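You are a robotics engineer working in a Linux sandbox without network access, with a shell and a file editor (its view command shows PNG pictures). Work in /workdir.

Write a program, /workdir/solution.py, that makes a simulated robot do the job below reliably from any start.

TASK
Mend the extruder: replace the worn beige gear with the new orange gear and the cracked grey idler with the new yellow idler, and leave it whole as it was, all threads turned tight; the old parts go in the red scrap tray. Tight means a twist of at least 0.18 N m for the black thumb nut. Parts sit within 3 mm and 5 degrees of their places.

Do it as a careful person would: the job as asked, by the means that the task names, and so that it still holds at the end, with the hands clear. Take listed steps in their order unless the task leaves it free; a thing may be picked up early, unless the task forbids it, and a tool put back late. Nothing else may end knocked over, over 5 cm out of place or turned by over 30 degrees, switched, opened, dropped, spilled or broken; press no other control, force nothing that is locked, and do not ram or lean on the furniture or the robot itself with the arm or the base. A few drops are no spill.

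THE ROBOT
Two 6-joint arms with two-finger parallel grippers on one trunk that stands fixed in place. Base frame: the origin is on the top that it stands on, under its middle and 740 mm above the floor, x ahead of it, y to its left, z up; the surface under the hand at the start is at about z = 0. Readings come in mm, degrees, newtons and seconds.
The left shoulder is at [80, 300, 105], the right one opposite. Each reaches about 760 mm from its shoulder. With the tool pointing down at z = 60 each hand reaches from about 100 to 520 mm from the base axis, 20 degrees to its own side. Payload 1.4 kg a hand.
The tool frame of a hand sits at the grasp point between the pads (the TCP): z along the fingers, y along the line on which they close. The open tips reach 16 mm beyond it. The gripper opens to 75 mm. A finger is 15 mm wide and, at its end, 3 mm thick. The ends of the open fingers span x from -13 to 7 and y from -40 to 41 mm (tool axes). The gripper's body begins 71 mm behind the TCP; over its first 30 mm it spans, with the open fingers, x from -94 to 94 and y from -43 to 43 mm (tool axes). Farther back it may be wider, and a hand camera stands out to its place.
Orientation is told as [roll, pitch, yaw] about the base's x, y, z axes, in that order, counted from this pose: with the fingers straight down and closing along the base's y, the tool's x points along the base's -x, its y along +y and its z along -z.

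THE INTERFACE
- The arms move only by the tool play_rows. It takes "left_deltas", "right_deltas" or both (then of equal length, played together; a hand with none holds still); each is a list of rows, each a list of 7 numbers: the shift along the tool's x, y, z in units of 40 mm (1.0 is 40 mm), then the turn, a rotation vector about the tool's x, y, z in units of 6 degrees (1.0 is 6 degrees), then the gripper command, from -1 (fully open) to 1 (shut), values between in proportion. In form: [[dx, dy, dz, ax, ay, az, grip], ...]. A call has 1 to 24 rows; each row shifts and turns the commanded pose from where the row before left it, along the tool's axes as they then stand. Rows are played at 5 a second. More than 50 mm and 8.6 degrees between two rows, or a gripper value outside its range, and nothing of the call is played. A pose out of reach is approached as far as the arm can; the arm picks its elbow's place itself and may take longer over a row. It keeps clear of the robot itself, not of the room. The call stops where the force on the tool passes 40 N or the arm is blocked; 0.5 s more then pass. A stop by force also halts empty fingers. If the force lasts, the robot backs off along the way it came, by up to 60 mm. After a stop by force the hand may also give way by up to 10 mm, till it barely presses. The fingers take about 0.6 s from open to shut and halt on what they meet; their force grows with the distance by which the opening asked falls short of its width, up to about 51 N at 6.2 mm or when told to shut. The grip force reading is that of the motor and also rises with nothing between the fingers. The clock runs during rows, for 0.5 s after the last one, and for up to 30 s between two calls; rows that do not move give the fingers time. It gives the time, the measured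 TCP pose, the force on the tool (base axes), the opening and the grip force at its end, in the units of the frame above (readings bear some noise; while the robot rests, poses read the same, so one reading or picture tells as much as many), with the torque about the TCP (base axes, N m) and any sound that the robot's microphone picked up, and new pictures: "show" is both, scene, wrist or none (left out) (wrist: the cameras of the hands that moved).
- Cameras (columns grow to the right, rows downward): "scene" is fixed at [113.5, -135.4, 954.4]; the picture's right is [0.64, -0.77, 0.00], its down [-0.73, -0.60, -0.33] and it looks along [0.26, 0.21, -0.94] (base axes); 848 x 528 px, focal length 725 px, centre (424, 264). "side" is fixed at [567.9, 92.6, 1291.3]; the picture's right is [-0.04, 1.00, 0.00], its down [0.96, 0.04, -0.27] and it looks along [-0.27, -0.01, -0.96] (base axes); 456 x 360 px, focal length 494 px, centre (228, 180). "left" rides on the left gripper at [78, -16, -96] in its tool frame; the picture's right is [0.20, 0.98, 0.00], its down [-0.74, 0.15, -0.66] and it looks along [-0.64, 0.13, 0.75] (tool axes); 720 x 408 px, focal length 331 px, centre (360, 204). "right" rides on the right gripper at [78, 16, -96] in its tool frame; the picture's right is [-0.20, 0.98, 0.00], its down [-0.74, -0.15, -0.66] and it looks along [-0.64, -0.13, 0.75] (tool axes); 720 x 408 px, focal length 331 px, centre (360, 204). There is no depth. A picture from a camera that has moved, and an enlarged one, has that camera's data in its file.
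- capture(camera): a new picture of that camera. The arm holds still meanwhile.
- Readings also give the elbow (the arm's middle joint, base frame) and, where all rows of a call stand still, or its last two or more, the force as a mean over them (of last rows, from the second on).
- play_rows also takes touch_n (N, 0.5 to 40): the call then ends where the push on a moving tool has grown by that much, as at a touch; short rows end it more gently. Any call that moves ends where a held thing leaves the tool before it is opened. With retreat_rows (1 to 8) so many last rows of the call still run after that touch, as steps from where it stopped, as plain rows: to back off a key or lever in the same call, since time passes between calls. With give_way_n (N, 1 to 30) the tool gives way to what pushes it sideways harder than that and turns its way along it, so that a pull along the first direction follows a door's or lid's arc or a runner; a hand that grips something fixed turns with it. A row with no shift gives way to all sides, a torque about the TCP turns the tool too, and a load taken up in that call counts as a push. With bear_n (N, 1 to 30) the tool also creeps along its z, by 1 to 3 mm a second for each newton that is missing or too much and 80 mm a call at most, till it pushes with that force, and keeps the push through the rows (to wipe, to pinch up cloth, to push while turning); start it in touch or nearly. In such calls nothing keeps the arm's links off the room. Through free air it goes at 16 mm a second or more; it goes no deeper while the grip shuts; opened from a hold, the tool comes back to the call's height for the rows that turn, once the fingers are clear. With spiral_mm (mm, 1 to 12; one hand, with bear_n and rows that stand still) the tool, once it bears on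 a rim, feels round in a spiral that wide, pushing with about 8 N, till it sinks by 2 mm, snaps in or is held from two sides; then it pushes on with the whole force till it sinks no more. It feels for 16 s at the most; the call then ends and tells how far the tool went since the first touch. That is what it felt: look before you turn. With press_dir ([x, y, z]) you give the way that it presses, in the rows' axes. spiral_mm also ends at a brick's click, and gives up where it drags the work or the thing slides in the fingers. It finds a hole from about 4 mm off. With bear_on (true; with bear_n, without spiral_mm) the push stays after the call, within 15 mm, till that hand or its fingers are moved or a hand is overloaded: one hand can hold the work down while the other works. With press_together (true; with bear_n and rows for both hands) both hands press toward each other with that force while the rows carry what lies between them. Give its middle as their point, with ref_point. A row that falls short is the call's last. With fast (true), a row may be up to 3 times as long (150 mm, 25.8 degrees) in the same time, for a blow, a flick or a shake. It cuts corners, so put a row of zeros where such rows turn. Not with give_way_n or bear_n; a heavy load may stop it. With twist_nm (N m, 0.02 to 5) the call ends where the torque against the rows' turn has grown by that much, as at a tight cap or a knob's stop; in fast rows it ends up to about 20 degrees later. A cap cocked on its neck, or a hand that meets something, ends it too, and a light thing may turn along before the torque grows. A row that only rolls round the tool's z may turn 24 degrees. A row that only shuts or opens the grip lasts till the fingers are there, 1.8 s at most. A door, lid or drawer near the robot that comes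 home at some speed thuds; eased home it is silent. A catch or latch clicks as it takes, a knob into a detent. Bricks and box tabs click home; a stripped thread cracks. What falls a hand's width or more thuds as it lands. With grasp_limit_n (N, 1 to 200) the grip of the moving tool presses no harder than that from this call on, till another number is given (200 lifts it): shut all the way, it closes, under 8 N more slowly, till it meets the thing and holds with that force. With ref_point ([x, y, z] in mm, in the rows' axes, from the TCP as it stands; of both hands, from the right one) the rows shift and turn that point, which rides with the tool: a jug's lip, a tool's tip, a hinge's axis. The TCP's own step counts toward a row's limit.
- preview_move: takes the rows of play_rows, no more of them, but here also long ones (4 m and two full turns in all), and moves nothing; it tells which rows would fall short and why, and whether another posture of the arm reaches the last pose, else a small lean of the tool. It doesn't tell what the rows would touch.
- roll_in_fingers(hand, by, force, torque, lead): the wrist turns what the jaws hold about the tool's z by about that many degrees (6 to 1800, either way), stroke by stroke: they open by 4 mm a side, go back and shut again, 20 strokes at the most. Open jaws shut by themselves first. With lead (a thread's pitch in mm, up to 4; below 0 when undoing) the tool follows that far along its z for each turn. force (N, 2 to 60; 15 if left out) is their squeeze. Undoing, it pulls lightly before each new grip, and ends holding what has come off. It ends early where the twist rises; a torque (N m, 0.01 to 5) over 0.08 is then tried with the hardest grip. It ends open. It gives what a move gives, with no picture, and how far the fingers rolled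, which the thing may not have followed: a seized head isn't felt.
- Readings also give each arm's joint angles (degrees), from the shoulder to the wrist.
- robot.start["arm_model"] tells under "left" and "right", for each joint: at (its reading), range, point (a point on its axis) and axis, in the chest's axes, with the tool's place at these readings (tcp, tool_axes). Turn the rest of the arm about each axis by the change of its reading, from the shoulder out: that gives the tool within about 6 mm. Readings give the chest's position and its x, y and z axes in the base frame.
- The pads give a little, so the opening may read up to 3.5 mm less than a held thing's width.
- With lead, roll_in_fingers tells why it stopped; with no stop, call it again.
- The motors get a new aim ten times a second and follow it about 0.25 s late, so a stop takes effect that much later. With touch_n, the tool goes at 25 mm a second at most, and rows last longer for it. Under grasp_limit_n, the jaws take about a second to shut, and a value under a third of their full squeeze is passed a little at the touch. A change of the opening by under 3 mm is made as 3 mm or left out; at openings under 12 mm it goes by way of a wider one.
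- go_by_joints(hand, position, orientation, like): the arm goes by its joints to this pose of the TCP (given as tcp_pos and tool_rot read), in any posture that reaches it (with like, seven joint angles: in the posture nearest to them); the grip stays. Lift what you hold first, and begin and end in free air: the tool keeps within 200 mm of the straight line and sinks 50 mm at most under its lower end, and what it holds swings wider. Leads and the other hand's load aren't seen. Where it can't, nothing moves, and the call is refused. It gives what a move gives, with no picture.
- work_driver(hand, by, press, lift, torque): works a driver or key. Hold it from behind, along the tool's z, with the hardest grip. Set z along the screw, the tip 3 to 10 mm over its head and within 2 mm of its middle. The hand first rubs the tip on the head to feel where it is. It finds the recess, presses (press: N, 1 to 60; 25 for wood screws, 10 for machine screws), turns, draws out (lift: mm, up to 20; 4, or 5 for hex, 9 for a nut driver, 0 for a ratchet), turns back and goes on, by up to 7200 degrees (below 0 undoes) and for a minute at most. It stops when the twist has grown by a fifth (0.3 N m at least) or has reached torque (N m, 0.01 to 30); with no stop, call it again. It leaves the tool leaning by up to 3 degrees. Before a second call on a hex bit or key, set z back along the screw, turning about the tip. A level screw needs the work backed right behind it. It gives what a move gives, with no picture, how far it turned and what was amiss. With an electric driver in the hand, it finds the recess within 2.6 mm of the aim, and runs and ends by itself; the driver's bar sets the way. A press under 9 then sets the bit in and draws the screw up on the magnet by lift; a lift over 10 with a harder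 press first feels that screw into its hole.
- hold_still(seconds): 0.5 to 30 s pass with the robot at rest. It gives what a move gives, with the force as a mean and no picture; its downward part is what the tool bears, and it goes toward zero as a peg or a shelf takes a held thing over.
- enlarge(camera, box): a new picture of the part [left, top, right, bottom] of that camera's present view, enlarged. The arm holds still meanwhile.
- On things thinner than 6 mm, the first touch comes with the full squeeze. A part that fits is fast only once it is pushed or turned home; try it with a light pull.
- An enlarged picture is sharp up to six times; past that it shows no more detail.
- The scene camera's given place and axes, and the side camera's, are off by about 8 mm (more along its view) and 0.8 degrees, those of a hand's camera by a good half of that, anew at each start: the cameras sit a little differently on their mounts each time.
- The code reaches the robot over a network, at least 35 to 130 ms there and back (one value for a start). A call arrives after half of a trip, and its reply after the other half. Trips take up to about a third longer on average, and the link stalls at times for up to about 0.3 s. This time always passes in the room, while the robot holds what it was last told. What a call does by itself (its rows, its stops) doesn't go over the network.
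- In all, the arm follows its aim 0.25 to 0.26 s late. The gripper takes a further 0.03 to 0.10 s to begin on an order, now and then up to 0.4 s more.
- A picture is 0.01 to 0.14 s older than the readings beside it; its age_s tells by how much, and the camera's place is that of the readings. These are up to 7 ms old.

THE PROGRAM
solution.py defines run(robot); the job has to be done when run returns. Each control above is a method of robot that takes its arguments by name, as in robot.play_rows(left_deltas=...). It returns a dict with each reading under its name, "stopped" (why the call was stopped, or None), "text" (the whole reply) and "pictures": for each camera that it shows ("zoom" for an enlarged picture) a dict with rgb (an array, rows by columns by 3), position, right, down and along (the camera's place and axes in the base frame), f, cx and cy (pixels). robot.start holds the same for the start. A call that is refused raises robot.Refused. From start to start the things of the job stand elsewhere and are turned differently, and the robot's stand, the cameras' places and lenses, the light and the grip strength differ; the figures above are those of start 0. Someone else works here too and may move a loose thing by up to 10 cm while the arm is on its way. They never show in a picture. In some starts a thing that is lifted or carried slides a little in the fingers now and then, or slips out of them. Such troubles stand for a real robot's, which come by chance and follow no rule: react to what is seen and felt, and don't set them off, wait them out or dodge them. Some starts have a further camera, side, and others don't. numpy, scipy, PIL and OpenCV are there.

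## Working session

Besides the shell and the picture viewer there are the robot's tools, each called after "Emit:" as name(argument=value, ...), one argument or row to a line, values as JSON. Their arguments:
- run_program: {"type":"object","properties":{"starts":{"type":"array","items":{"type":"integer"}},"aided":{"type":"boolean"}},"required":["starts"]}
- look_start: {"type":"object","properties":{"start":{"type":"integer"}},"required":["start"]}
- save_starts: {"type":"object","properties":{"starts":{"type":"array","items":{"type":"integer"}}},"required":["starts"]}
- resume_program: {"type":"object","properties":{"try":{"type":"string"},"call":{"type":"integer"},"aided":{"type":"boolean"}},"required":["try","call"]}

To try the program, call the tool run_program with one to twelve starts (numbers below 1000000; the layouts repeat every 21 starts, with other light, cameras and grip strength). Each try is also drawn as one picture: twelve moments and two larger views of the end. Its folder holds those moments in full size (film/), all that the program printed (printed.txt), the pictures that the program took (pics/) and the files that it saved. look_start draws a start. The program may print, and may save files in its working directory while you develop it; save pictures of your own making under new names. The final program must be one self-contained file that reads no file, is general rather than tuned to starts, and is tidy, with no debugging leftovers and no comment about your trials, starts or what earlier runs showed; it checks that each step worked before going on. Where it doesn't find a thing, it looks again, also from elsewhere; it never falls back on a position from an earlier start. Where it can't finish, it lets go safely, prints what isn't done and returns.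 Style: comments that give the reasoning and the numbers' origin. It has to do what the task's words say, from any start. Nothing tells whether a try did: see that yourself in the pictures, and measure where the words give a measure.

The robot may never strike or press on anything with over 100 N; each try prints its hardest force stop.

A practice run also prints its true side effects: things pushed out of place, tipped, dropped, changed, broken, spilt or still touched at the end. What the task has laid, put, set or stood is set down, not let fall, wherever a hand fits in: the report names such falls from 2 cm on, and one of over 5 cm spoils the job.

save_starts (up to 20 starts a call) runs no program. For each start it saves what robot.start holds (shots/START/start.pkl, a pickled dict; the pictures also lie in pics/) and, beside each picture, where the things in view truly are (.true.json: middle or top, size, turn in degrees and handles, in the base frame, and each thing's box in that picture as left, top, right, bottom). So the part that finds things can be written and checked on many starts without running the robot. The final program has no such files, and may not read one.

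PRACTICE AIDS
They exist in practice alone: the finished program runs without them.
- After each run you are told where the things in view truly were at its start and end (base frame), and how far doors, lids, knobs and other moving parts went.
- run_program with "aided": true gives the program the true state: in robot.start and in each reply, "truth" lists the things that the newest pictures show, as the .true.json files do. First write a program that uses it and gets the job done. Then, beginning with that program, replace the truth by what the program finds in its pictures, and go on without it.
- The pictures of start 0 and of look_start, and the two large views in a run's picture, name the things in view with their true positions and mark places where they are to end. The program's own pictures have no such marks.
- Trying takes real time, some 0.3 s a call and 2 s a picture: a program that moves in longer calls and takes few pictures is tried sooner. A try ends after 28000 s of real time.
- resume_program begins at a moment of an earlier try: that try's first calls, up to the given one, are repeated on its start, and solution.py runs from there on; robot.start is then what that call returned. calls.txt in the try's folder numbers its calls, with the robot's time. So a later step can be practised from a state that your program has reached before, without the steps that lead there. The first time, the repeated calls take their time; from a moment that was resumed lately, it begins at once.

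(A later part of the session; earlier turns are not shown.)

```bash
cd /workdir && sed -n 830,1240p solution.py
```

```text
        return not -2.5 < self.height(extruder, found) - self.stands < 2


def gear(name, colour):
    grasps = [(grasp(0, 12.5, -90), 20, 0), (grasp(0, 2.3, -90), 53, 8)]   # by the hub, by the rim
    part = Part(name, gear_solids(colour), colour, (0, 0, 55), 46, grasps, True)
    part.toothed = Shape((toothed_solids(colour), (0, 0, 0)))
    part.rests = {0: (0, 68), 142: (110, 150), 180: (170, 180)}   # at 142 it lies on its hub and its rim
    return part


def idler(name, colour):
    # By its ends the fingers stay clear of the gear's hub, and a push goes evenly onto both pins.
    grasps = [(grasp(0, 3, -90), 66, 0), (grasp(0, 3, 90), 66, 1)]
    grasps += [(grasp(0, 3, yaw, x), 16, 4) for yaw, x in ((0, 17), (180, -17))]
    return Part(name, idler_solids(colour), colour, (0, 30, 67), 25, grasps)


def cover():
    # By the stem near the holes, by an arm of the bar, or by the stem's end for turning it over.
    grasps = [(grasp(9, 1.5, -90), 28, 0), (grasp(-12, 1.5, 90), 28, 2)]
    grasps += [(grasp(30, 1.5, yaw, x), 20, 12) for yaw, x in ((0, 24), (180, -24))]
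    grasps += [(grasp(-46, -1, yaw), 28, 12) for yaw in (-90, 90)]
    part = Part('cover', COVER, TEAL, (0, 0, 80), 21, grasps)
    part.rests = {0: (0, 75), 180: (150, 180)}   # it is too thin to stand on edge
    return part


def thumb_nut():
    part = Part('thumb nut', NUT, BLACK, (0, 0, 88), 13, [(grasp(0, 3, -90), 25.4, 0)], True)
    part.stands, part.rests = THREAD, {0: (0, 60), 90: (80, 105), 180: (150, 180)}
    return part


class Look:
    """Views from one place, with the camera's pose and the hand as it stands in them."""

    def __init__(self, view, q, opening):
        self.views, self.q, self.hand = [view], q.copy(), hand_shape(opening)


class Bench:
    CELL, CORNER, CELLS = 5.0, np.array([-100.0, -350.0]), (180, 240)   # the map of the table
    PIVOT = np.array([0.0, 0.0, 75.0])   # the extruder's pose matters most round its shaft

    def __init__(self, robot, arm):
        self.robot, self.arm = robot, arm
        picture = robot.start['pictures']['left']
        axes = Rotation.from_matrix(np.array([picture[k] for k in ('right', 'down', 'along')]).T)
        self.mount = inv(tool_reading(robot.start)) @ pose(picture['position'], axes.as_matrix())
        self.mat = 110 * MAT_COLOUR
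        self.nut, self.cover = thumb_nut(), cover()
        self.old_gear, self.new_gear = gear('old gear', BEIGE), gear('new gear', ORANGE)
        self.old_idler, self.new_idler = idler('old idler', GREY), idler('new idler', YELLOW)
        self.tray = Part('scrap tray', TRAY, RED)
        self.parts = [self.nut, self.cover, self.old_gear, self.new_gear, self.old_idler, self.new_idler]
        self.old = [self.old_idler, self.old_gear]
        self.whole = [self.new_gear, self.new_idler, self.cover, self.nut]
        self.stack = [self.old_gear, self.old_idler, self.cover, self.nut]   # what sits on the extruder
        self.held, self.in_hand = None, None
        self.fallen = []   # a part that has slipped out of the fingers, once for each try at it that is left
        self.extruder, self.doubt = None, None
        self.cells = np.dstack([*np.indices(self.CELLS) * self.CELL + self.CORNER[:, None, None], np.zeros(self.CELLS)])
        self.votes, self.paper = np.zeros(self.CELLS), np.zeros(self.CELLS, bool)   # for bare mat; under a leaflet
        self.room = self.leaflets = self.off_mat = None

    # --- taking pictures

    def look(self, close_on=None):
        """A picture, and an enlarged one round the given points of the room."""
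        view = View(self.robot.capture(camera='left')['pictures']['left'], self.mat)
        self.mat = view.mat
        look = Look(view, self.arm.q, self.arm.opening)
        if close_on is not None:
            uv = view.project(apply(inv(self.camera(look)), close_on))
            size = view.size * np.clip((1.25 * np.ptp(uv, axis=0) / view.size).max(), 0.33, 0.6)
            corner = np.clip((uv.min(0) + uv.max(0) - size) / 2, 0, view.size - size)
            box = [int(v) for v in (*corner, *(corner + size))]
            look.views.append(View(self.robot.enlarge(camera='left', box=box)['pictures']['zoom'], self.mat))
        return look

    def camera(self, look):
        return self.arm.tool_at(look.q) @ self.mount

    def assembly(self, but=None):
        return Shape((FRAME, (0, 0, 0)), *[(part.solids, part.seat[:3, 3]) for part in self.stack if part is not but])

    def others(self, look, but):
        """What may stand before or behind the thing `but`, in the camera's axes."""
        scene = [(look.hand, inv(self.mount))]
        if self.held and self.held is not but:
            scene.append((self.held.shape, inv(self.mount) @ self.in_hand))
        if but is not None and self.extruder is not None:
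            scene.append((self.assembly(but), inv(self.camera(look)) @ self.extruder))
        return scene

    def fit(self, look, part, guess, spread):
        """Fits a part, or with None the extruder. Poses are in the room's axes."""
        shape, camera = part.shape if part else self.assembly(), self.camera(look)
        others = self.others(look, part)
        sights = [(view, shape, others) for view in look.views]
        if part and part.toothed and len(sights) > 1:
            sights[1] = (look.views[1], part.toothed, others)
            fits = [Fit(sights, inv(camera) @ guess @ spin(phase * TOOTH / 4), [*spread[:5], TOOTH / 6])
                    for phase in (0, -1, 1, 2)]
            fit = max(fits, key=lambda f: f.quality)
        else:
            fit = Fit(sights, inv(camera) @ guess, spread, None if part else self.PIVOT)
        fit.match, fit.area = colour_match(look.views[0], shape, fit.pose, part.colour if part else TEAL, others)
        fit.pose = camera @ fit.pose
        return fit

    def fit_loose(self, look, part, guess, spread):
        """What has fallen may be upside down. Only its holes or its neck show that, a tenth of its edges."""
        fit = self.fit(look, part, guess, spread)
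        if not part.tumbled:
            return fit
        over = self.fit(look, part, fit.pose @ part.turned_over, spread)
        fit = max(fit, self.fit(look, part, over.pose @ part.turned_over, spread), key=lambda f: f.quality)
        # The share of edges found would favour the side that has fewer, so it is those found less those missed.
        return over if (over.quality - 0.5) * over.samples > (fit.quality - 0.47) * fit.samples else fit

    # --- calibration

    def calibrate_camera(self):
        """The camera sits up to 9 mm off its told place; the open fingers show where it is."""
        look = self.look()
        fit = Fit([(look.views[0], look.hand, [])], inv(self.mount), [5, 4, 5, 0.25, 0.25, 0.25], self.mount[:3, 3])
        if fit.quality > 0.6:
            self.mount = inv(fit.pose)
        return fit.quality > 0.6

    def learn(self, look, fit):
        """The extruder is screwed down level, so each sight of it tells of the joints' errors (Kalman filter)."""
        seen = inv(self.camera(look)) @ fit.pose
        if self.extruder is None:
            self.extruder = levelled(fit.pose)
            self.extruder[2, 3] = 0
            self.doubt = np.diag(np.array([1, 2, 2, 2, 2, 2, 0.7, 0.7, 40, 40, 2, 0.2, 0.2, 15]) ** 2)

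        def expected(x):
            camera = self.arm.tool_at(look.q, self.arm.error + x[:8]) @ self.mount
            return nudge_between(seen, inv(camera) @ nudged(self.extruder, x[8:]), self.PIVOT)

        x = np.zeros(14)
        for _ in range(2):
            miss = expected(x)
            J = np.array([expected(x + 0.01 * e) - miss for e in np.eye(14)]).T * 100
            # Besides the picture's noise there is about 0.25 degrees of play in each joint.
            noise = np.linalg.inv(fit.information + 1e-3 * np.eye(6)) + 0.25 ** 2 * J[:, :6] @ J[:, :6].T
            noise += np.diag([0.7, 0.7, 0.7, 0.3, 0.3, 0.3]) ** 2
            gain = self.doubt @ J.T @ np.linalg.inv(J @ self.doubt @ J.T + noise)
            x = gain @ (J @ x - miss)
        self.arm.error += x[:8]
        self.extruder = nudged(self.extruder, x[8:])
        self.doubt = (np.eye(14) - gain @ J) @ self.doubt
        return self.camera(look) @ seen

    def see_extruder(self, look, spread=(3, 3, 3, 0.8, 0.8, 0.8)):
        """The extruder's pose as it shows from here, which is what counts for a move from here."""
        for widen in (1, 3):
            fit = self.fit(look, None, self.extruder, widen * np.array(spread))
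            if fit.quality > 0.4 and fit.samples > 45:
                return self.learn(look, fit)
        return None

    def see_seated(self, look, part, extruder):
        """A part's pose on the stud or the pins, which leave it free to stay high; None if it isn't there."""
        spread = [0.5, 0.5, 2, 1, 1, 0.01 if part.is_round else 1]
        fits = [self.fit(look, part, extruder @ raised(part.seat, height), spread) for height in (0, 4, 8)]
        fit = max(fits, key=lambda f: f.quality)
        return fit.pose if fit.quality > 0.45 and (fit.match > 0.5 or part.colour in (GREY, BEIGE)) else None

    def is_bare(self, look, points):
        """Is all that shows of the table under these points, and 4 mm round them, bare mat?"""
        view, p = look.views[0], np.concatenate([points * [1, 1, 0] + 4 * way for way in (X, Y, -X, -Y)])
        p = apply(inv(self.camera(look)), p)
        p = p[view.holds(view.project(p))]
        p = p[np.isinf(first_hit(self.others(look, None), p / p[:, 2:], 4.0)[0])]
        return (view.colour_at(view.project(p)) != MAT).sum() <= 0.02 * len(p)

    # --- finding things

    def guesses(self, look, part, patches, blob):
        """Poses in which a part (None: the extruder) would make that blob, the likeliest first."""
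        view, camera, shape = look.views[0], self.camera(look), part.shape if part else self.assembly()
        corners, tumbled = np.array([blob.min(0), blob.max(0)]), part and part.tumbled

        def at_height(uv, height):
            ray = camera[:3, :3] @ view.rays(uv)
            return camera[:3, 3] + ray * (height - camera[2, 3]) / min(ray[2], -0.05)

        # What has fallen may lie any way up, and on the extruder's deck or on its parts as well.
        tilts = [0 * X]
        if tumbled and part.is_round:
            tilts = [tilt * X for tilt in sorted({30, 60, 90, *part.rests})]
        elif tumbled:
            tilts += [tilt * axis for tilt in (30, 60, 90) for axis in (X, -X, Y, -Y)]
        floors = [4] + [floor for floor in (55, 80) if tumbled
                        and np.linalg.norm((at_height(blob.mean(0), floor) - self.extruder[:3, 3])[:2]) < 90]
        ranked = []
        for floor, tilt, yaw in product(floors, tilts, range(0, 360, 15)):
            if yaw and part and part.is_round and not tilt.any():
                continue
            T = spin(yaw) @ pose(R=rotvec(tilt)) @ pose(-shape.middle)
            height = floor - apply(T, shape.points)[:, 2].min()
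            shift = patches.overlap(shape, inv(camera) @ pose(at_height(blob.mean(0), height)) @ T, corners)[1]
            T = pose(at_height(blob.mean(0) + shift, height)) @ T
            ranked.append((patches.overlap(shape, inv(camera) @ T, corners)[0], T))
        return [(T, corners) for share, T in sorted(ranked, key=lambda r: -r[0])[:16 if tumbled else 4] if share > 0.3]

    def likelihood(self, look, part, T, near):
        """A weight for a match. What has fallen could pass for many a corner of something else, so it counts most
        where it shows whole, lies as it can on a flat top, and covers what was bare mat rather than a leaflet."""
        view, seen = look.views[0], inv(self.camera(look)) @ T
        if part is None:   # the leaflet has drawings of the extruder, but only the thing itself has mat round its foot
            around = apply(seen, box(MAT, (-62, 62), (-90, 70), (0, 1)).edges[:, 0])
            return min(0.4 + 2 * (view.colour_at(view.project(around)) == MAT).mean(), 1.0)
        weight = 1.0 if near else 0.8 ** sum(np.linalg.norm((T[:3, 3] - spot)[:2]) < 25 for spot in part.not_at)
        if part.tumbled:
            points = apply(T, part.shape.points)
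            weight *= view.holds(view.project(apply(seen, part.shape.points))).mean() ** 2
            leans = min(abs(tilt_of(T) - rest) for rest in part.rests) > 20 or np.ptp(points[:, 2]) > 58
            weight *= (0.75 if leans else 1) * (0.85 + 0.15 * (self.from_map(self.room, points) > 0).mean())
            weight *= 1 - 0.5 * (self.from_map(self.leaflets, points) < 0).mean()
        return weight

    def detect(self, look, part, near=False):
        """The best match for a part (None: the extruder) in the picture, or only near where it was: (score, fit)."""
        view, camera = look.views[0], self.camera(look)
        shape, colour = (part.shape, part.colour) if part else (self.assembly(), TEAL)
        loose = [(p.shape, inv(camera) @ p.pose) for p in self.parts if p is not part and p.pose is not None]
        patches = Patches(view, colour, self.others(look, part) + loose)
        size = np.prod(np.ptp(shape.points, axis=0)[:2])
        guesses = [(part.pose, np.zeros((0, 2)))] if near else []
        for blob in patches.blobs():
            ray = camera[:3, :3] @ view.rays(blob.mean(0))
            depth = (shape.middle[2] - camera[2, 3]) / min(ray[2], -0.05)
            middle = camera[:3, 3] + depth * ray
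            if (0.15 < len(blob) * (depth / view.f) ** 2 / size < 3
                    and np.linalg.norm(middle - self.arm.chain.base) < 620
                    and (not near or np.linalg.norm((middle - part.pose[:3, 3])[:2]) < 200)
                    and (not part or self.from_map(self.off_mat, middle) < 120)):   # the floor may have any colour
                guesses += self.guesses(look, part, patches, blob)
        found = []
        for T, corners in guesses:
            fit = self.fit(look, part, T, [7, 7, 10, 12, 12, 8] if part else [7, 7, 10, 3, 3, 8])
            seen = inv(camera) @ fit.pose
            in_view = min(1, fit.area * (apply(seen, shape.middle)[2] / view.f) ** 2 / (0.3 * size))
            score = fit.quality * patches.overlap(shape, seen, corners)[0] * in_view
            found.append((score * self.likelihood(look, part, fit.pose, near), fit))
        return max(found, key=lambda f: f[0], default=(0, None))

    # --- the map

    def laid_flat(self, look):
        """The colour that the picture shows for each cell of the map, or -1."""
        view, p = look.views[0], apply(inv(self.camera(look)), self.cells)
        shows = view.holds(view.project(p)) & (p[..., 2] > 50)
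        shows[shows] = np.isinf(first_hit(self.others(look, None), p[shows] / p[shows][:, 2:], 3.0)[0])
        return np.where(shows, view.colour_at(view.project(p)).astype(int), -1)

    def draw_map(self, looks):
        """From a survey: how far each spot is from anything but bare mat, from the leaflets, and outside the mat."""
        def distance(mask):
            return cv2.distanceTransform(mask.astype(np.uint8), cv2.DIST_L2, 5) * self.CELL

        def larger_than(mask, area):
            labels = cv2.connectedComponents(mask.astype(np.uint8))[1]
            return (labels > 0) & (np.bincount(labels.ravel())[labels] * self.CELL ** 2 > area)

        colours = np.array([self.laid_flat(look) for look in looks])
        votes = np.select([colours == MAT, colours >= 0], [1.5, -1]).sum(0)
        self.votes = np.where(votes == 0, self.votes, votes)
        bare = cv2.medianBlur((self.votes > 0).astype(np.uint8), 3)
        for colour in colours:
            # Paper is a pale patch that, with its drawings filled in, is larger than any pale thing that lies flat.
            pale = closed(larger_than(closed(np.isin(colour, (WHITE, BEIGE)), 3), 5000), 25)
            pale &= ~np.isin(colour, (MAT, WOOD, RED)) & (bare == 0)
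            self.paper |= larger_than(opened(closed(pale, 3), 7), 35000)
        self.room = distance(bare)
        self.off_mat = distance(cv2.fillConvexPoly(0 * bare, cv2.convexHull(cv2.findNonZero(bare)), 1) == 0)
        self.leaflets = distance(~self.paper) - distance(self.paper)

    def from_map(self, table, points):
        cells = np.clip(np.round((points[..., :2] - self.CORNER) / self.CELL).astype(int), 0, np.array(self.CELLS) - 1)
        return table[cells[..., 0], cells[..., 1]]


# ------------------------------------------------------------------------------------------------
# Handling: finding, taking, laying down and fitting one part
# ------------------------------------------------------------------------------------------------

# Joints 2 to 6 for looking round, with the camera 320 mm up; the others show what the first hides.
SURVEYS = [(-20, 100, 85, 105, -60), (-10, 90, 85, 105, -75), (-30, 110, 85, 105, -60)]
HOVER = 25.0   # over a grasp, the fingertips are then at least 12 mm above the part
SLACK = 16.0   # the fingers open this much wider than the part


class Handler:
    def __init__(self, robot):
        self.robot, self.arm = robot, Arm(robot)
        self.bench = Bench(robot, self.arm)
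        self.surveys = 0
        self.failed = []   # poses of the tool that led to trouble, so that the next try is made another way

    # --- choosing poses

    def clearance(self, T, opening, but):
        """The least gap between the hand at T and what stands on the bench, other than the part `but`."""
        bench = self.bench
        shape = whole_hand(opening)
        hand = apply(T, shape.points[::5])
        # The leaflets lean back by 27 degrees; 20 are counted on.
        gaps = [bench.from_map(bench.leaflets, hand - np.outer(hand[:, 2], 0.36 * X)) - 5,
                np.linalg.norm(hand[:, :2], axis=1) - np.interp(hand[:, 2], (50, 120), (60, 35)),   # the robot's mast
                np.linalg.norm((hand - self.arm.chain.base)[:, :2], axis=1) - 50]                   # the arm's foot
        things = [(bench.assembly(but), bench.extruder), (TRAY_WALLS, bench.tray.pose)]
        things += [(part.shape, part.pose) for part in bench.parts if part is not but]
        for thing, at in things:
            if at is not None and np.linalg.norm((at - T)[:2, 3]) < 260:
                gaps += [thing.distance(apply(inv(at), hand)), shape.distance(apply(inv(T) @ at, thing.points[::2]))]
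        return min(gap.min() for gap in gaps)

    def strain(self, T, opening, but=None):
        """A cost for being near the joints' limits or near other things; inf where it can't be done."""
        arm = self.arm
        margin = min(arm.chain.margin(arm.joints_for(raised(T, h))) for h in (0, np.clip(125 - T[2, 3], 0, HOVER)))
        if margin < 2:
            return np.inf
        gap = self.clearance(T, opening, but)
        return np.inf if gap < -3 else max(0, 8 - margin) + max(0, 12 - gap) * 0.7

    def cheapest(self, options, but=None, low=True):
        """Of options (cost, tool pose, opening, ...), the one of least cost and strain, or None.
        Only a low hand can meet the robot's body."""
        best, least = None, np.inf
        for option in sorted(options, key=lambda o: o[0]):
            if option[0] >= least:
                break
            total = option[0] + self.strain(option[1], option[2], but)
            total += 5 * sum(np.abs(nudge_between(T, option[1])).max() < 20 for T in self.failed)
            if total < least and low:
                total += self.arm.nearness_to_body(option[1])
            if total < least:
                best, least = option, total
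        return best

    def seat_for(self, part, in_hand, width):
        """The pose in the extruder in which the arm can seat a part held like this, or None."""
        # The tool may lean by 20 degrees, and it must push near the holes.
        if tilt_of(in_hand) < 160 or np.linalg.norm(apply(inv(in_hand), 16 * Z)[:2]) > 42:
            return None
        # A round part may be turned, a gear by whole teeth.
        seats = [part.seat @ spin(k * TOOTH) for k in ((0, 8, -8, 17) if part.is_round else (0,))]
        choice = self.cheapest([(4 * k, self.bench.extruder @ seat @ inv(in_hand), round(width + SLACK), seat)
                                for k, seat in enumerate(seats)], part, low=False)
        return choice and choice[3]

    def over_stud(self, tips, wrist):
        """The tool on the stud's axis, with the fingertips at that height and the last joint near that angle."""
        extruder = self.bench.extruder
        return extruder @ grasp(0, tips, self.arm.chain.bearing(extruder[:3, 3]) + wrist - yaw_of(extruder))

    # --- finding things

    def look_from(self, T):
        arm = self.arm
        arm.travel(T)
        if not arm.holding and arm.opening < OPEN - 3:
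            arm.set_opening(OPEN)
        arm.settle(T)

    def survey(self):
        arm, posture = self.arm, SURVEYS[self.surveys % len(SURVEYS)]
        self.surveys += 1
        arm.swing(np.array([arm.aim[0], *posture]))
        if not arm.holding:
            arm.set_opening(3)   # shut, the fingers hide least
        looks = []
        for bearing in np.linspace(-75, 75, 6) * (1 if arm.aim[0] < 0 else -1):
            arm.play([np.array([bearing, *posture])], rest=2)
            looks.append(self.bench.look())
        return looks

    def best_sight(self, looks, part):
        score, look, fit = max(((s, look, fit) for look in looks for s, fit in [self.bench.detect(look, part)]),
                               key=lambda found: found[0])
        return (look, fit) if score > 0.4 else (None, None)

    def take_stock(self):
        """Finds the extruder, the tray and the spares, and calibrates the camera and the arm."""
        arm = self.arm
        bench = self.bench = Bench(self.robot, arm)
        arm.error[:] = 0
        arm.play([np.array([0, 0, 85, 84, 90, 0])])   # back from the leaflet, which may stand close
        arm.set_opening(OPEN)
        for bearing in (0, -30, 30):
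            arm.play([np.array([bearing, *SURVEYS[0]])], rest=2)
            if bench.calibrate_camera():
                break
        looks = []
        for _ in SURVEYS:
            looks += self.survey()
            look, fit = self.best_sight(looks, None)
            if fit:
                break
        else:
            raise Trouble('the extruder was not found')
        bench.learn(look, fit)
        for other in looks:
```

```bash
cd /workdir && sed -n 1240,1560p solution.py
```

```text
        for other in looks:
            if other is not look:
                bench.see_extruder(other, (8, 8, 8, 2, 2, 2))
        bench.draw_map(looks)
        # Near sights with the wrist turned different ways tell the joints' errors apart.
        sights = 0
        for wrist in (80, 0, -80):
            T = self.over_stud(115, wrist)
            if self.strain(T, OPEN) < np.inf:
                self.look_from(T)
                sights += bench.see_extruder(bench.look(), (8, 8, 8, 2, 2, 2)) is not None
        if not sights:
            raise Trouble('what looked like the extruder does not from near by')
        bench.draw_map(looks)
        for part in (bench.tray, bench.new_gear, bench.new_idler):
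            fit = self.best_sight(looks, part)[1]
            part.pose = fit and fit.pose

    def look_down_on(self, spot, turn):
        """A look from over a spot of the table, or from beside it, with all that is held well above everything.
        The wrist turns by about that much for it."""
        arm, options = self.arm, []
        inward = unit(self.bench.extruder[:3, 3] - spot)
        for yaw, aside in product(range(0, 360, 30), (0, 50, 90)):
            with suppress(Trouble):
                q = arm.reach(pose((spot + aside * inward) * [1, 1, 0]) @ grasp(0, 130 if arm.holding else 118, yaw))
                q[3] = min(q[3], arm.chain.high[3] - 4)
                options.append((abs(abs(q[5] - arm.aim[5]) - turn) / 90 + aside / 6, arm.tool_at(q), OPEN))
        choice = self.cheapest(options)
        if choice is None:
            return None
        self.look_from(choice[1])
        return self.bench.look()

    def find_near(self, part):
        """Looks where a loose thing is thought to be, if need be again and from the other side."""
        bench = self.bench
        for turn in (0, 180):
            look = self.look_down_on(apply(part.pose, part.shape.middle), turn)
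            score, fit = bench.detect(look, part, near=True) if look else (0, None)
            if score > 0.4:
                if part.tumbled:
                    look = bench.look(apply(fit.pose, part.shape.points))
                    fit = bench.fit_loose(look, part, fit.pose, [3, 3, 4, 5, 5, 3])
                part.pose = lying_flat(fit.pose, 7)
                return True
        part.not_at.append(part.pose[:3, 3])
        part.pose = None
        return False

    def find(self, part):
        """A loose thing may have been moved since it was seen; if it isn't near, the bench is searched."""
        for searches_left in range(len(SURVEYS), -1, -1):
            if part.pose is not None and self.find_near(part):
                return
            if searches_left:
                fit = self.best_sight(self.survey(), part)[1]
                part.pose = fit and fit.pose
        raise Trouble(f'the {part.name} was not found')

    def inspect(self, part):
        """A close look at a part's seat: the extruder's pose, and the part's (None if it isn't there)."""
        bench = self.bench
        look = bench.look(apply(bench.extruder @ part.seat, part.shape.points))
        extruder = bench.see_extruder(look)
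        if extruder is None:
            raise Trouble('the extruder does not look as it should')
        found = bench.see_seated(look, part, extruder)
        return extruder, found

    # --- taking a part

    def hover_over_seated(self, part):
        """Over a part on the extruder. Gives the tool's pose for the grasp, the grasp and its width."""
        arm, bench = self.arm, self.bench
        seat = bench.extruder @ part.seat
        options = [(3 * cost, seat @ G, width + SLACK, G, width) for G, width, cost in part.grasps]
        choice = self.cheapest(options, part, low=False)
        if choice is None:
            raise Trouble(f'the {part.name} is out of reach')
        _, T, _, G, width = choice
        arm.travel(raised(T, HOVER))
        arm.set_opening(width + SLACK)
        arm.settle_within(raised(T, HOVER), 2.5)
        extruder, found = self.inspect(part)
        if found is None:
            bench.stack.remove(part)
            raise Trouble(f'the {part.name} is not on its seat')
        if part is bench.old_gear:   # turned like this one, the new gear will mesh with the pinion
            bench.new_gear.seat = part.seat @ spin(yaw_of(inv(extruder @ part.seat) @ found))
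        return raised(extruder @ part.seat @ G, max(part.height(extruder, found), 0)), G, width

    def grasps_of(self, part):
        """Options for grasping a loose part as it lies, with the tool tipped about the fingers' closing line."""
        floor = apply(part.pose, part.shape.points)[:, 2].min()
        for (upright, width, cost), lean in product(part.grasps, np.arange(-180, 180, 7.5)):
            G, hand = nudged(upright, lean * np.eye(6)[4], 12 * Z), whole_hand(width + SLACK).points
            poses = [part.pose @ spin(yaw) for yaw in (range(0, 360, 15) if part.is_round else (0,))]
            poses = [at for at in poses if tilt_of(at @ G) > 130]
            if not poses:
                continue
            # The fingers stop up to 4 mm short, so as to keep over the part's own flange and over the table.
            G = G @ pose(min(part.shape.distance(apply(G, hand)).min() - 1.2, 0) * Z)
            if part.shape.distance(apply(G, hand)).min() < 0.5:
                continue
            # A grasp that doesn't do for the seat costs a detour: the part is laid down and taken anew.
            if part in self.bench.whole:
                cost += abs(lean) / 3
                if self.seat_for(part, inv(G), width) is None:
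                    cost += 5 + min((rest for rest, *_ in self.ways_to_lie(part, inv(G), width)), default=180) / 2
            for at in poses:
                short = max(floor + 1.2 - apply(at @ G, hand)[:, 2].min(), 0)
                T = at @ G @ pose(short / (at @ G)[2, 2] * Z)
                away = abs(yaw_of(T @ inv(self.arm.tool)))
                if short < 4:
                    yield (cost + (180 - tilt_of(T)) / 6 + short / 2 + part.is_round * away / 90,
                           T, width + SLACK, inv(at) @ T, width)

    def hover_over_loose(self, part):
        """Over a loose part, once a close look has shown it where the hand expects it."""
        arm, bench = self.arm, self.bench
        self.find(part)
        back, failed, planned_for = pose((0, 0, -HOVER)), self.failed, None
        for slack in (3, 3, 3, 4, 5, 6):
            if planned_for is None or np.abs(nudge_between(planned_for, part.pose)).max() > 10:
                self.failed = failed
                choice = self.cheapest(self.grasps_of(part), part)
                if choice is None:
                    raise Trouble(f'there is no room to grasp the {part.name}')
                _, T, _, G, width = choice
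                self.failed = failed + [T]             # it counts as failed until the part is in hand
                part.pose = planned_for = T @ inv(G)   # a round part's yaw is taken to suit the grasp
                arm.travel(T @ back)
                arm.set_opening(width + SLACK)
            arm.settle_within(part.pose @ G @ back, 1.5, 3)
            look = bench.look(apply(part.pose, part.shape.points))
            fit = bench.fit_loose(look, part, part.pose, [4, 4, 4, 4, 4, 0.01 if part.is_round else 4])
            if fit.quality < 0.45 or fit.match < 0.6:
                part.not_at.append(part.pose[:3, 3])
                break
            part.pose, before = lying_flat(fit.pose, 5), part.pose
            if np.abs(nudge_between(before @ G, part.pose @ G)).max() < slack:
                return part.pose @ G, G, width
        raise Trouble(f'the {part.name} is not where it was')

    def take(self, part):
        arm = self.arm
        seated = part in self.bench.stack
        T, G, width = self.hover_over_seated(part) if seated else self.hover_over_loose(part)
        arm.settle(T @ pose((0, 0, -HOVER)), onward=HOVER * T[:3, 2])
        short = -nudge_between(T, arm.tool)[2]
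        if short > 9:
            arm.play([arm.q])
            raise Trouble(f'the fingers do not get down to the {part.name}')
        if short > 1.5:
            arm.shift(min(short, 5) * T[:3, 2])
        arm.set_opening(0)
        if not width - 5 < arm.opening < width + (7 if part.tumbled else 3):
            raise Trouble(f'the fingers did not close on the {part.name}')
        self.failed.clear()
        self.lift(part, G)

    def lift(self, part, G):
        arm, bench = self.arm, self.bench
        arm.holding, bench.held, bench.in_hand, bench.fallen = True, part, inv(G), []
        if part in bench.stack:
            bench.stack.remove(part)
            part.pose = bench.extruder @ part.seat
            arm.shift((part.entry + 8) * Z, 3)
        else:
            arm.shift(25 * Z)
        arm.rise()
        part.pose = None
        self.check_hold(self.look_at_held())

    def look_at_held(self):
        return self.bench.look(apply(self.arm.tool @ self.bench.in_hand, self.bench.held.shape.points))

    def check_hold(self, look):
        """How the part sits in the fingers. They centre and square it, but it can slide and swivel between them."""
        bench, part = self.bench, self.bench.held
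        across = np.abs(bench.in_hand[1, :3])
        tool, best = self.arm.tool_at(look.q), None
        for slide, widen in ((0, 1), (6, 1), (12, 1), (0, 2.5), (8, 2.5)):
            spread = np.r_[widen * (4 - 3.2 * across), widen * (1.2 + 5 * across)]
            spread[5] *= 0.001 if part.is_round else 1
            fit = bench.fit_loose(look, part, raised(tool @ bench.in_hand, -slide), spread)
            best = fit if best is None or fit.quality > best.quality else best
            if best.quality > 0.58:
                break
        if best.quality > 0.4:
            bench.in_hand = inv(tool) @ best.pose
        return best.quality > 0.4

    # --- laying a part down

    def let_go(self):
        arm = self.arm
        arm.holding, self.bench.held = False, None
        arm.set_opening(arm.opening + SLACK)
        arm.shift(-HOVER * arm.tool[:3, 2])

    def set_down(self, T):
        """Lowers the held part till it stands, with the tool near T, and lets go."""
        arm, bench, part = self.arm, self.bench, self.bench.held
        arm.travel(raised(T, 8))
        arm.settle(raised(T, 8), onward=-10 * Z)
        for _ in range(4):
            # Friction alone keeps the tool up to 5 mm over its aim; more shows that the part stands.
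            behind = (arm.tool - arm.tool_at(arm.aim - arm.lag))[2, 3]
            if behind > 5.5:
                break
            arm.shift(-4 * Z, 2)
        arm.shift(max(behind - 2, 0) * Z)
        part.pose, part.tumbled = lying_flat(arm.tool @ bench.in_hand, 40), tilt_of(T @ bench.in_hand) > 5
        self.let_go()

    @staticmethod
    def ways_to_lie(part, in_hand, width):
        """Poses on the table's origin in which a part held like this can be let go with the hand clear of the table:
        (the tilt at which it comes to rest, the cost of its toppling and the tool's leaning, pose, hand)."""
        for tilt, (rest, (least, most)) in product(np.arange(-175, 181, 5), part.rests.items()):
            lying = pose(R=rotvec(tilt * in_hand[1, :3])) @ pose(-part.shape.middle)
            lean = 180 - tilt_of(lying @ inv(in_hand))
            # On edge, the idler and the cover stand on their long straight side.
            steady = part.is_round or not 45 < abs(tilt) < 135 or lying[2, 1] < -0.5
            if least <= abs(tilt) <= most and steady and lean < 75:
                lying = raised(lying, -apply(lying, part.shape.points)[:, 2].min())
                hand = apply(lying @ inv(in_hand), whole_hand(round(width + SLACK)).points)
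                if hand[:, 2].min() > -3:
                    yield rest, abs(abs(tilt) - rest) / 4 + lean / 8, lying, hand

    def free_spot(self):
        """The tool's pose for laying the held part on bare mat, as near upright and as it will be seated as may be."""
        arm, bench, part = self.arm, self.bench, self.bench.held
        room = bench.room
        for other in bench.parts:
            if other.pose is not None:
                away = (bench.cells - apply(other.pose, other.shape.middle))[..., :2]
                room = np.minimum(room, np.linalg.norm(away, axis=-1) - other.radius)
        spots = bench.cells[::3, ::3][room[::3, ::3] > 10]
        spots = spots[np.linalg.norm(spots, axis=1) > 135]   # nearer the mast the hand can't come from all sides
        # Best are spots near the extruder and at the arm's middle reach.
        out = np.linalg.norm(spots - arm.chain.base, axis=1)
        costs = np.linalg.norm(spots - bench.extruder[:3, 3], axis=1) / 100
        costs += np.interp(out, (150, 230, 280, 460), (6, 0.5, 0, 3))
        # The wrist must also reach the grasp that does for the seat, as that is how it will be taken up.
        later = min(part.grasps, key=lambda g: self.seat_for(part, inv(g[0]), g[1]) is None)[0]
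        options = []
        ways = [(rest / 2 + cost, *way) for rest, cost, *way in self.ways_to_lie(part, bench.in_hand, arm.opening)]
        for (cost, lying, hand), yaw in product(sorted(ways, key=lambda way: way[0])[:5], range(-180, 180, 20)):
            # The part needs room, also to topple, and so does what there is of the hand under 25 mm.
            points, turn = apply(lying, part.shape.points[::5]), spin(yaw_of(bench.extruder) + yaw)
            outline = np.r_[points, points - np.outer(points[:, 2], lying[:3, 2]), hand[hand[:, 2] < 25][::3]]
            spare = bench.from_map(room, spots[:, None] + apply(turn, outline)).min(axis=1)
            T = turn @ lying @ inv(bench.in_hand)
            wrist = 0 if part.is_round else np.abs(arm.chain.wrist(turn @ lying @ later, spots))
            totals = costs + cost + abs(yaw) / 180 + np.maximum(30 - spare, 0) / 6 + np.clip(wrist - 95, 0, 40) / 3
            for at in part.overturned:   # another place or turn may give the hand the room to right it
                totals += 4 * (abs(yaw_of(turn @ lying @ inv(at))) < 50)
                totals += 4 * (np.linalg.norm(spots - at[:3, 3], axis=1) < 80)
            options += [(total, pose(spot) @ T, round(arm.opening + SLACK))
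                        for spot, total in zip(spots[spare > 6], totals[spare > 6])]
        choice = self.cheapest(options, part)
        if choice is None:
            raise Trouble(f'there is no room to lay the {part.name} down')
        return choice[1]

    def lay_aside(self):
        arm, bench = self.arm, self.bench
        for _ in range(3):
            T = self.free_spot()
            arm.travel(raised(T, max(arm.TRAVEL_HEIGHT - T[2, 3], 125)))
            look = bench.look()
            if bench.is_bare(look, apply(T @ bench.in_hand, bench.held.shape.points)):
                break
            bench.draw_map([look])   # something was put there meanwhile
        if tilt_of(T @ bench.in_hand) > 80:
            bench.held.overturned.append(T @ bench.in_hand)
        self.set_down(T)

    def scrap(self):
        """Into the tray: the idler at its far end, the gear at its near end."""
        arm, bench, part = self.arm, self.bench, self.bench.held
        self.find(bench.tray)
        tray = levelled(bench.tray.pose)
        tray[2, 3] = 0
        bench.tray.pose = tray = tray @ spin(180 * (tray[:3, 0] @ (tray[:3, 3] - arm.chain.base) < 0))
        things = [(TRAY_WALLS, tray)] + [(p.shape, p.pose) for p in bench.parts if p.pose is not None]
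        ways = sorted(self.ways_to_lie(part, bench.in_hand, arm.opening), key=lambda way: way[1])[:3]
        options = []
        for (_, cost, lying, _), x, y, yaw in product(ways, range(-48, 49, 8), (-8, 0, 8), range(-180, 180, 30)):
            at = tray @ pose((x, y, TRAY_FLOOR)) @ spin(yaw) @ lying
            gap = min(shape.distance(apply(inv(its) @ at, part.shape.points[::4])).min() for shape, its in things)
            cost += abs(x - (-44 if part.is_round else 26)) / 5 + abs(yaw) / 120 + max(10 - gap, 0) / 2
            options.append((cost, at @ inv(bench.in_hand), round(arm.opening + SLACK)))
        choice = self.cheapest(options, part)
        if choice is None:
            raise Trouble(f'the {part.name} can not be brought into the tray')
        self.set_down(choice[1])
        fit = bench.fit(bench.look(apply(part.pose, part.shape.points)), part, part.pose, [3, 3, 3, 2, 2, 3])
        if fit.quality > 0.3:
            part.pose = fit.pose
        self.find(bench.tray)   # it may have been moved meanwhile

    # --- fitting a part

    def line_up(self, seat, height):
        """Hovers over the seat till the camera shows the held part in line. Gives the tool's pose when seated."""
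        arm, bench = self.arm, self.bench
        T = bench.extruder @ seat @ inv(bench.in_hand)
        arm.travel(raised(T, height))
        for slack in (1.5, 0.6, 0.6, 0.6, 0.9):
            arm.settle_within(raised(T, height), slack)
            look = self.look_at_held()
            extruder = bench.see_extruder(look, (2, 2, 2, 0.6, 0.6, 0.6)) if self.check_hold(look) else None
            if extruder is None:
                raise Trouble(f'the {bench.held.name} can not be lined up with its seat')
            T = extruder @ seat @ inv(bench.in_hand)
            if arm.is_at(raised(T, height), 0.8):
                break
```

```bash
cd /workdir && sed -n 1560,1830p solution.py; cat src/dbg.py
```

```text
                break
        return T

    def push_down(self, T, height, end):
        """Lowers the tool from that height over T till it is held up by about 8 N. Gives the height left."""
        arm = self.arm
        while True:
            step = np.clip(height - end + 9, 4, 8)
            arm.shift(-step * Z, 2)
            height -= step
            left = arm.tool[2, 3] - T[2, 3]
            if left - height > 9 or height < end - 12:
                return left, left - height

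    def put_on(self, seat):
        """Brings the held part down over the stud or the pins."""
        arm, part, end = self.arm, self.bench.held, self.bench.held.stands
        # A gear that stands on the pinion's teeth is tried a third of a tooth either way.
        for turn in (0, 0, 1, -1, 0, 1, -1):
            T = self.line_up(seat @ spin(turn * TOOTH / 3 if part.toothed else 0), part.entry + 6)
            left, pressed = self.push_down(T, part.entry + 6, end)
            if left < end + 2.5:
                arm.shift((pressed - 3) * Z)
                return
            arm.shift((pressed + part.entry + 8 - left) * Z, 3)
        raise Trouble(f'the {part.name} does not go on')

    def install(self, seat):
        bench, part = self.bench, self.bench.held
        self.put_on(seat)
        self.let_go()
        bench.stack.append(part)
        extruder, found = self.inspect(part)
        if found is None or part.sits_wrong(extruder, found):
            part.astray = True
            raise Trouble(f'the {part.name} does not sit as it should')


# ------------------------------------------------------------------------------------------------
# The job
# ------------------------------------------------------------------------------------------------

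class Job(Handler):
    STROKE = 220.0     # the wrist can turn through 236 degrees
    NUT_TIPS = 93.0    # the fingertips then hold 8 mm of the nut's rim and pass 5 mm over the cover
    TIGHT = 0.5        # N m as read. The wrist's friction is about 0.1 of it, which leaves twice the 0.18 asked for

    def __init__(self, robot):
        super().__init__(robot)
        self.stocked = self.tight = False

    # --- the nut

    def tips(self):
        return apply(inv(self.bench.extruder) @ self.arm.tool, 16 * Z)[2]

    def nut_height(self, wrist):
        """Goes over the stud and sees how high the nut stands over its seat."""
        arm, bench = self.arm, self.bench
        T = self.over_stud(self.NUT_TIPS + HOVER, wrist)
        if np.abs(nudge_between(T, arm.tool)).max() > 20:
            arm.travel(T)
        arm.set_opening(44)
        arm.settle_within(T, 2.5)
        extruder, found = self.inspect(bench.nut)
        if found is None:
            bench.stack.remove(bench.nut)
            raise Trouble('the thumb nut is not on the stud')
        return bench.nut.height(extruder, found)

    def grip_nut(self, height, wrist):
        """Takes the nut from 12 mm higher up, where the hand can turn freely."""
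        arm = self.arm
        arm.renew_aim()
        tips = self.NUT_TIPS + 0.7 * max(height, 0)
        arm.settle(self.over_stud(tips + 12, wrist), onward=-12 * Z)
        if self.tips() < self.NUT_TIPS - 2:
            arm.shift(6 * Z, 2)
        arm.set_opening(0)
        if not 21 < arm.opening < 28:
            raise Trouble('the fingers did not close on the thumb nut')
        return tips

    def unscrew(self):
        """Stroke by stroke, each with a pull of about 8 N to feel whether the nut has come off."""
        arm, half = self.arm, self.STROKE / 2
        self.tight = False
        height = self.nut_height(-half)
        while height < THREAD + 3:
            tips = self.grip_nut(height, -half)
            arm.roll(self.STROKE)
            height += PITCH * self.STROKE / 360
            before = self.tips()
            arm.play([arm.reach(self.over_stud(tips + h, half)) for h in (2, 5, 8, 12)])
            if self.tips() - before > 1.8:
                arm.shift(6 * Z, 2)
                if self.tips() - before > 6:
                    return self.lift(self.bench.nut, grasp(0, 3, -90))
            arm.set_opening(44)
            arm.roll(-self.STROKE, 22)
        raise Trouble('the thumb nut does not come off')

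    def screw_down(self):
        """Stroke by stroke till the twist rises, then on in steps of 3 degrees, each worth 0.05 N m."""
        arm, half = self.arm, self.STROKE / 2
        height = self.nut_height(half)
        for _ in range(int((max(height, 0) + 2) / PITCH * 360 / self.STROKE) + 1):
            self.grip_nut(height, half)
            if height > 3:
                arm.shift(-5 * Z)   # a light push, so that the thread takes
            start = arm.aim[5]
            if arm.roll(-self.STROKE, 10, twist_nm=0.2):
                # The pads rock over the nut's ridges, so the twist may dip for some steps.
                for _ in range(min(15, int((arm.aim[5] - arm.chain.low[5] - 4) / 3))):
                    arm.roll(-3, 1.5)
                    if arm.reply['left_ft_torque'][2] > self.TIGHT:
                        return self.check_tight()
            turned = start - arm.aim[5]
            height -= PITCH * turned / 360
            arm.set_opening(44)
            arm.play([arm.reach(self.over_stud(self.NUT_TIPS + 12, half - turned))])
            arm.roll(turned, 22)
        raise Trouble('the thumb nut does not get tight')

    def check_tight(self):
        """The twist counts if the fingers had the nut alone and it is down on the cover."""
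        arm = self.arm
        on_nut = 21 < arm.opening < 28 and self.tips() > self.NUT_TIPS - 4
        arm.roll(3)   # takes the wind-up out of the wrist
        arm.set_opening(44)
        arm.shift(HOVER * Z)
        height = self.nut_height(np.clip(arm.aim[5], -100, 100))
        if not -2.5 < height < 2:
            self.bench.nut.astray = True
            raise Trouble('the thumb nut has jammed on the thread or is upside down')
        self.tight = on_nut

    # --- what comes next

    def in_tray(self, part):
        tray = self.bench.tray.pose
        if tray is None or part.pose is None:
            return False
        return (np.abs(apply(inv(tray) @ part.pose, part.shape.middle)) < [70, 36, 35]).all()

    def left_to_do(self):
        bench = self.bench
        jobs = [f'the {part.name} is not in the scrap tray' for part in bench.old if not self.in_tray(part)]
        jobs += [f'the {part.name} is not fitted' for k, part in enumerate(bench.whole)
                 if bench.stack[:k + 1] != bench.whole[:k + 1] or part.astray]
        return jobs + ['the thumb nut is not tight'] * (not self.tight)

    def step(self):
        """Does the one thing that comes next as matters stand."""
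        bench = self.bench
        stack, held = bench.stack, bench.held
        in_order = stack == bench.whole[:len(stack)] and not any(part.astray for part in stack)
        wanted = bench.whole[len(stack)] if in_order and len(stack) < len(bench.whole) else None
        if not self.stocked:
            self.take_stock()
            self.stocked = True
        elif held in bench.old:
            self.scrap()
        elif held and held is wanted and (seat := self.seat_for(held, bench.in_hand, self.arm.opening)) is not None:
            self.install(seat)
        elif held:
            self.lay_aside()
        elif bench.fallen:
            self.trace_fallen(bench.fallen.pop())
        elif not in_order:
            top = stack[-1]
            self.unscrew() if top is bench.nut else self.take(top)
            top.astray = False
        elif wanted:
            self.take(wanted)
        elif not self.tight:
            self.screw_down()
        else:
            self.take(next(part for part in bench.old if not self.in_tray(part)))

    def trace_fallen(self, part):
        """A part that has slipped out may have dropped onto its seat. Anywhere else it is taken up at once."""
        bench = self.bench
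        if part.pose is not None and np.linalg.norm((part.pose - bench.extruder @ part.seat)[:2, 3]) < 15:
            self.look_from(self.over_stud(115, -60))
            extruder, found = self.inspect(part)
            if found is not None:
                bench.stack.append(part)
                bench.fallen.clear()
                part.pose, part.astray = None, part.sits_wrong(extruder, found)
                return
        self.take(part)

    def recover(self):
        """After trouble: the hand goes up, open unless it holds a part."""
        arm, bench = self.arm, self.bench
        if bench.held and not arm.holding:
            part, bench.held = bench.held, None
            part.pose, part.tumbled = levelled(arm.tool @ bench.in_hand), True
            part.pose[2, 3] = 0
            bench.fallen = [part] * 3
        if not arm.holding and arm.grip > 0.9:
            arm.set_opening(arm.opening + SLACK)
        arm.rise()

    def attempt(self, *actions):
        """Tells whether the actions went through. A picture that can't be worked out is trouble like any other."""
        try:
            for action in actions:
                action()
            return True
        except (Trouble, self.robot.Refused, ArithmeticError, ValueError) as trouble:
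            print('Trouble:', trouble)
            return False

    def mend(self):
        """Steps on till all is done, or till twelve troubles have come with no new state of things between them."""
        states, troubles, well = set(), 0, True
        for _ in range(120):   # the job as such takes 20 steps
            state = (*self.bench.stack, *self.left_to_do())
            if state not in states:
                states.add(state)
                troubles = 0
            if not self.left_to_do() or troubles >= 12:
                return
            well = self.attempt(self.step) if well else self.attempt(self.recover, self.step)
            troubles += not well

    def retire(self):
        """Leaves the hand empty and clear of everything."""
        if self.bench.held:
            self.lay_aside()
        self.arm.swing(np.array([self.arm.aim[0], *SURVEYS[0]]))


def run(robot):
    job = Job(robot)
    job.mend()
    for _ in range(3):
        if job.attempt(job.recover, job.retire):
            break
    left = job.left_to_do()
    print('Not done: ' + '; '.join(left) if left else 'Done.')
import pickle, time
np.set_printoptions(suppress=True,precision=2,linewidth=200)
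_LOG=open('log.txt','w'); _N=[0]; QUIET=[False]
def _f(a): return f'{a:.2f}' if isinstance(a,(float,np.floating)) else str(a)
def say(*a):
    print(*map(_f,a),file=_LOG,flush=True)
def extra(reply):
    return ' | '.join(l for l in reply['text'].split('\n') if l and not l.startswith(('time','left_','right_','chest','left j','right j','truth','picture')))[:700]
def keep(bench,look):
    _N[0]+=1; look.n=_N[0]
    say('LOOK',look.n,'t',bench.arm.reply.get('time'),'tcp',bench.arm.tool[:3,3])
    pickle.dump(dict(views=[(v.rgb.astype(np.uint8),v.f,v.centre,v.mat) for v in look.views],q=look.q,opening=bench.arm.opening,camera=bench.camera(look),mount=bench.mount,
        extruder=bench.extruder,stack=[p.name for p in bench.stack],held=bench.held and bench.held.name,in_hand=bench.in_hand,poses={p.name:p.pose for p in bench.parts},error=bench.arm.error.copy()),open(f'look{look.n:03d}.pkl','wb'))
def shown(look,part,shape,fit,others):
    if QUIET[0]: return
    say('  fit',getattr(look,'n',0),part.name if part else 'extruder',f'q {fit.quality:.2f} n {fit.samples:.0f} match {fit.match:.2f} area {fit.area:.0f}',nudge_between(fit.guess,fit.pose,fit.pivot))
    best=look.__dict__.setdefault('best',{}); k=part.name if part else 'extruder'
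    if k not in best or fit.quality>best[k][0]: best[k]=(fit.quality,fit.pose)
    pickle.dump(best,open(f'fits{getattr(look,"n",0):03d}.pkl','wb'))
import os, copy
class Counted:
    def __init__(s,robot,n): s.r=robot; s.n=n; s.start=robot.start; s.Refused=robot.Refused
    def __getattr__(s,name):
        f=getattr(s.r,name)
        def g(**k):
            j=_JOB[0]
            if not j.arm.holding: _CARRIED[0]=0
            if name=='play_rows' and DROPS and j.arm.holding and j.bench.held.name==DROPS[0][0] and not j.arm.reply.get('dropped'):
                rows=k['left_deltas']; _CARRIED[0]+=len(rows)
                if _CARRIED[0]>=DROPS[0][1]:
                    rows=[list(r) for r in rows[:max(len(rows)-(_CARRIED[0]-DROPS[0][1])+2,1)]]
                    g_=1-2*min(j.arm.opening+10,75)/75
                    if len(DROPS[0])>2:
                        r=f(left_deltas=rows); s.n+=1; a=copy.copy(j.arm); a.note(r); a.take_aim(a.q); j.arm.holding=False
                        a.play([np.array([a.q[0],-15,110,80,90,0])]); a.play([np.array([0,-15,110,80,90,DROPS[0][2]]),np.array([0,-15,110,80,175,DROPS[0][2]]),np.array([0,10,130,40,175,DROPS[0][2]])])
                        j.arm.holding=True; rows=[[0]*6+[g_]]; back=a
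                    else: back=None
                    for r in rows[-3:]: r[6]=g_
                    f(left_deltas=rows+[[0]*6+[g_]]*2*(len(rows)<22)); r=f(left_deltas=[[0]*6+[1]]*3); s.n+=2
                    say('DROPPED',DROPS.pop(0),'tcp',j.arm.tool_at(np.array(r['left_joint angles'])[JOINTS])[:3,3]); _CARRIED[0]=0
                    if back:
                        j.arm.holding=back.holding=False; back.grip=1; back.play([np.array([0,-15,110,80,175,0]),np.array([0,-15,110,80,90,0])]); r=back.reply; j.arm.holding=True
                    r['stopped']='left the tool'; return r
            r=f(**k); s.n+=1
            for t in r.get('truth') or []:
                if any(w in t['name'] for w in ('gear','idler','cover','black thumb')) and t.get('tilt'): say('  truth',t['name'],t.get('centre'),t.get('yaw'),t.get('tilt'))
            return r
        return g
def checkpoint(job):
    n=job.robot.n; b=job.bench; a=job.arm
    names=lambda ps:[p.name for p in ps]
    d=dict(n=n,N=_N[0],job={k:v for k,v in job.__dict__.items() if isinstance(v,(int,float,bool,np.ndarray,tuple))},
           arm={k:v for k,v in a.__dict__.items() if k not in('robot','chain','reply')},reply={k:v for k,v in a.reply.items() if k!='pictures'},chain=a.chain.__dict__,
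           bench={k:v for k,v in b.__dict__.items() if isinstance(v,(np.ndarray,type(None),int,float)) and k not in('held','fallen')},fallen=names(b.fallen),
           stack=names(b.stack),held=b.held and b.held.name,parts={p.name:{k:v for k,v in p.__dict__.items() if k in('pose','astray','seat','tumbled','not_at','overturned')} for p in b.parts+[b.tray]})
    pickle.dump(d,open(f'ck{n}.pkl','wb')); say('CHECKPOINT call',n,'t',a.reply.get('time'),'stack',d['stack'],'held',d['held'],'real',time.time()-_T0)
_T0=time.time()
RESUME=None
DROPS=[]
RANDOM=0
_JOB=[None]; _CARRIED=[0]
def restore(job):
    robot=job.robot; n=0; _JOB[0]=job
    if RESUME:
        d=pickle.load(open(RESUME,'rb')); n=d['n']; _N[0]=d['N']; b=job.bench
        job.__dict__.update(d['job']); job.arm.__dict__.update(d['arm']); job.arm.reply=d['reply']; b.__dict__.update(d['bench'])
        by={p.name:p for p in b.parts+[b.tray]}
        for k,v in d['parts'].items(): by[k].__dict__.update(v)
        b.stack=[by[k] for k in d['stack']]; b.held=d['held'] and by[d['held']]; f=d.get('fallen') or []; b.fallen=[by[k] for k in ([f] if isinstance(f,str) else f)]
        if b.off_mat is None: b.off_mat=0*b.room; b.votes=1.0*(b.room>0); b.paper=b.leaflets<0
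    if RANDOM:
        rng=np.random.default_rng(int(abs(robot.start['left_tcp_pos'][0])*10+abs(robot.start['left_tcp_pos'][2])*1000)+RANDOM)
        order=['thumb nut','cover','old idler','old gear','new gear','new idler','cover','thumb nut']
        DROPS[:]=[(order[k],int(rng.integers(14,55))) for k in sorted(rng.choice(7,4,replace=False))]
        if 50<=RANDOM<100: DROPS[:]=[(order[k],int(r+rng.integers(1,12))) for k,r in enumerate((9,11,13,20))]
        if RANDOM>=100: DROPS[:]=[(order[k],24,int(rng.integers(-100,100))) for k in (2,3,4,5,6)]
        say('PLAN',DROPS)
    job.robot=job.arm.robot=job.bench.robot=Counted(robot,n)
    return job
_run=run
def run(robot):
    if RESUME:
        class P:
            start=pickle.load(open(os.path.dirname(RESUME)+'/start.pkl','rb')); Refused=robot.Refused
            def __getattr__(s,k): return getattr(robot,k)
        r=P()
    else: r=robot
    pickle.dump(dict(r.start),open('start.pkl','wb'))
    _run(r)
```

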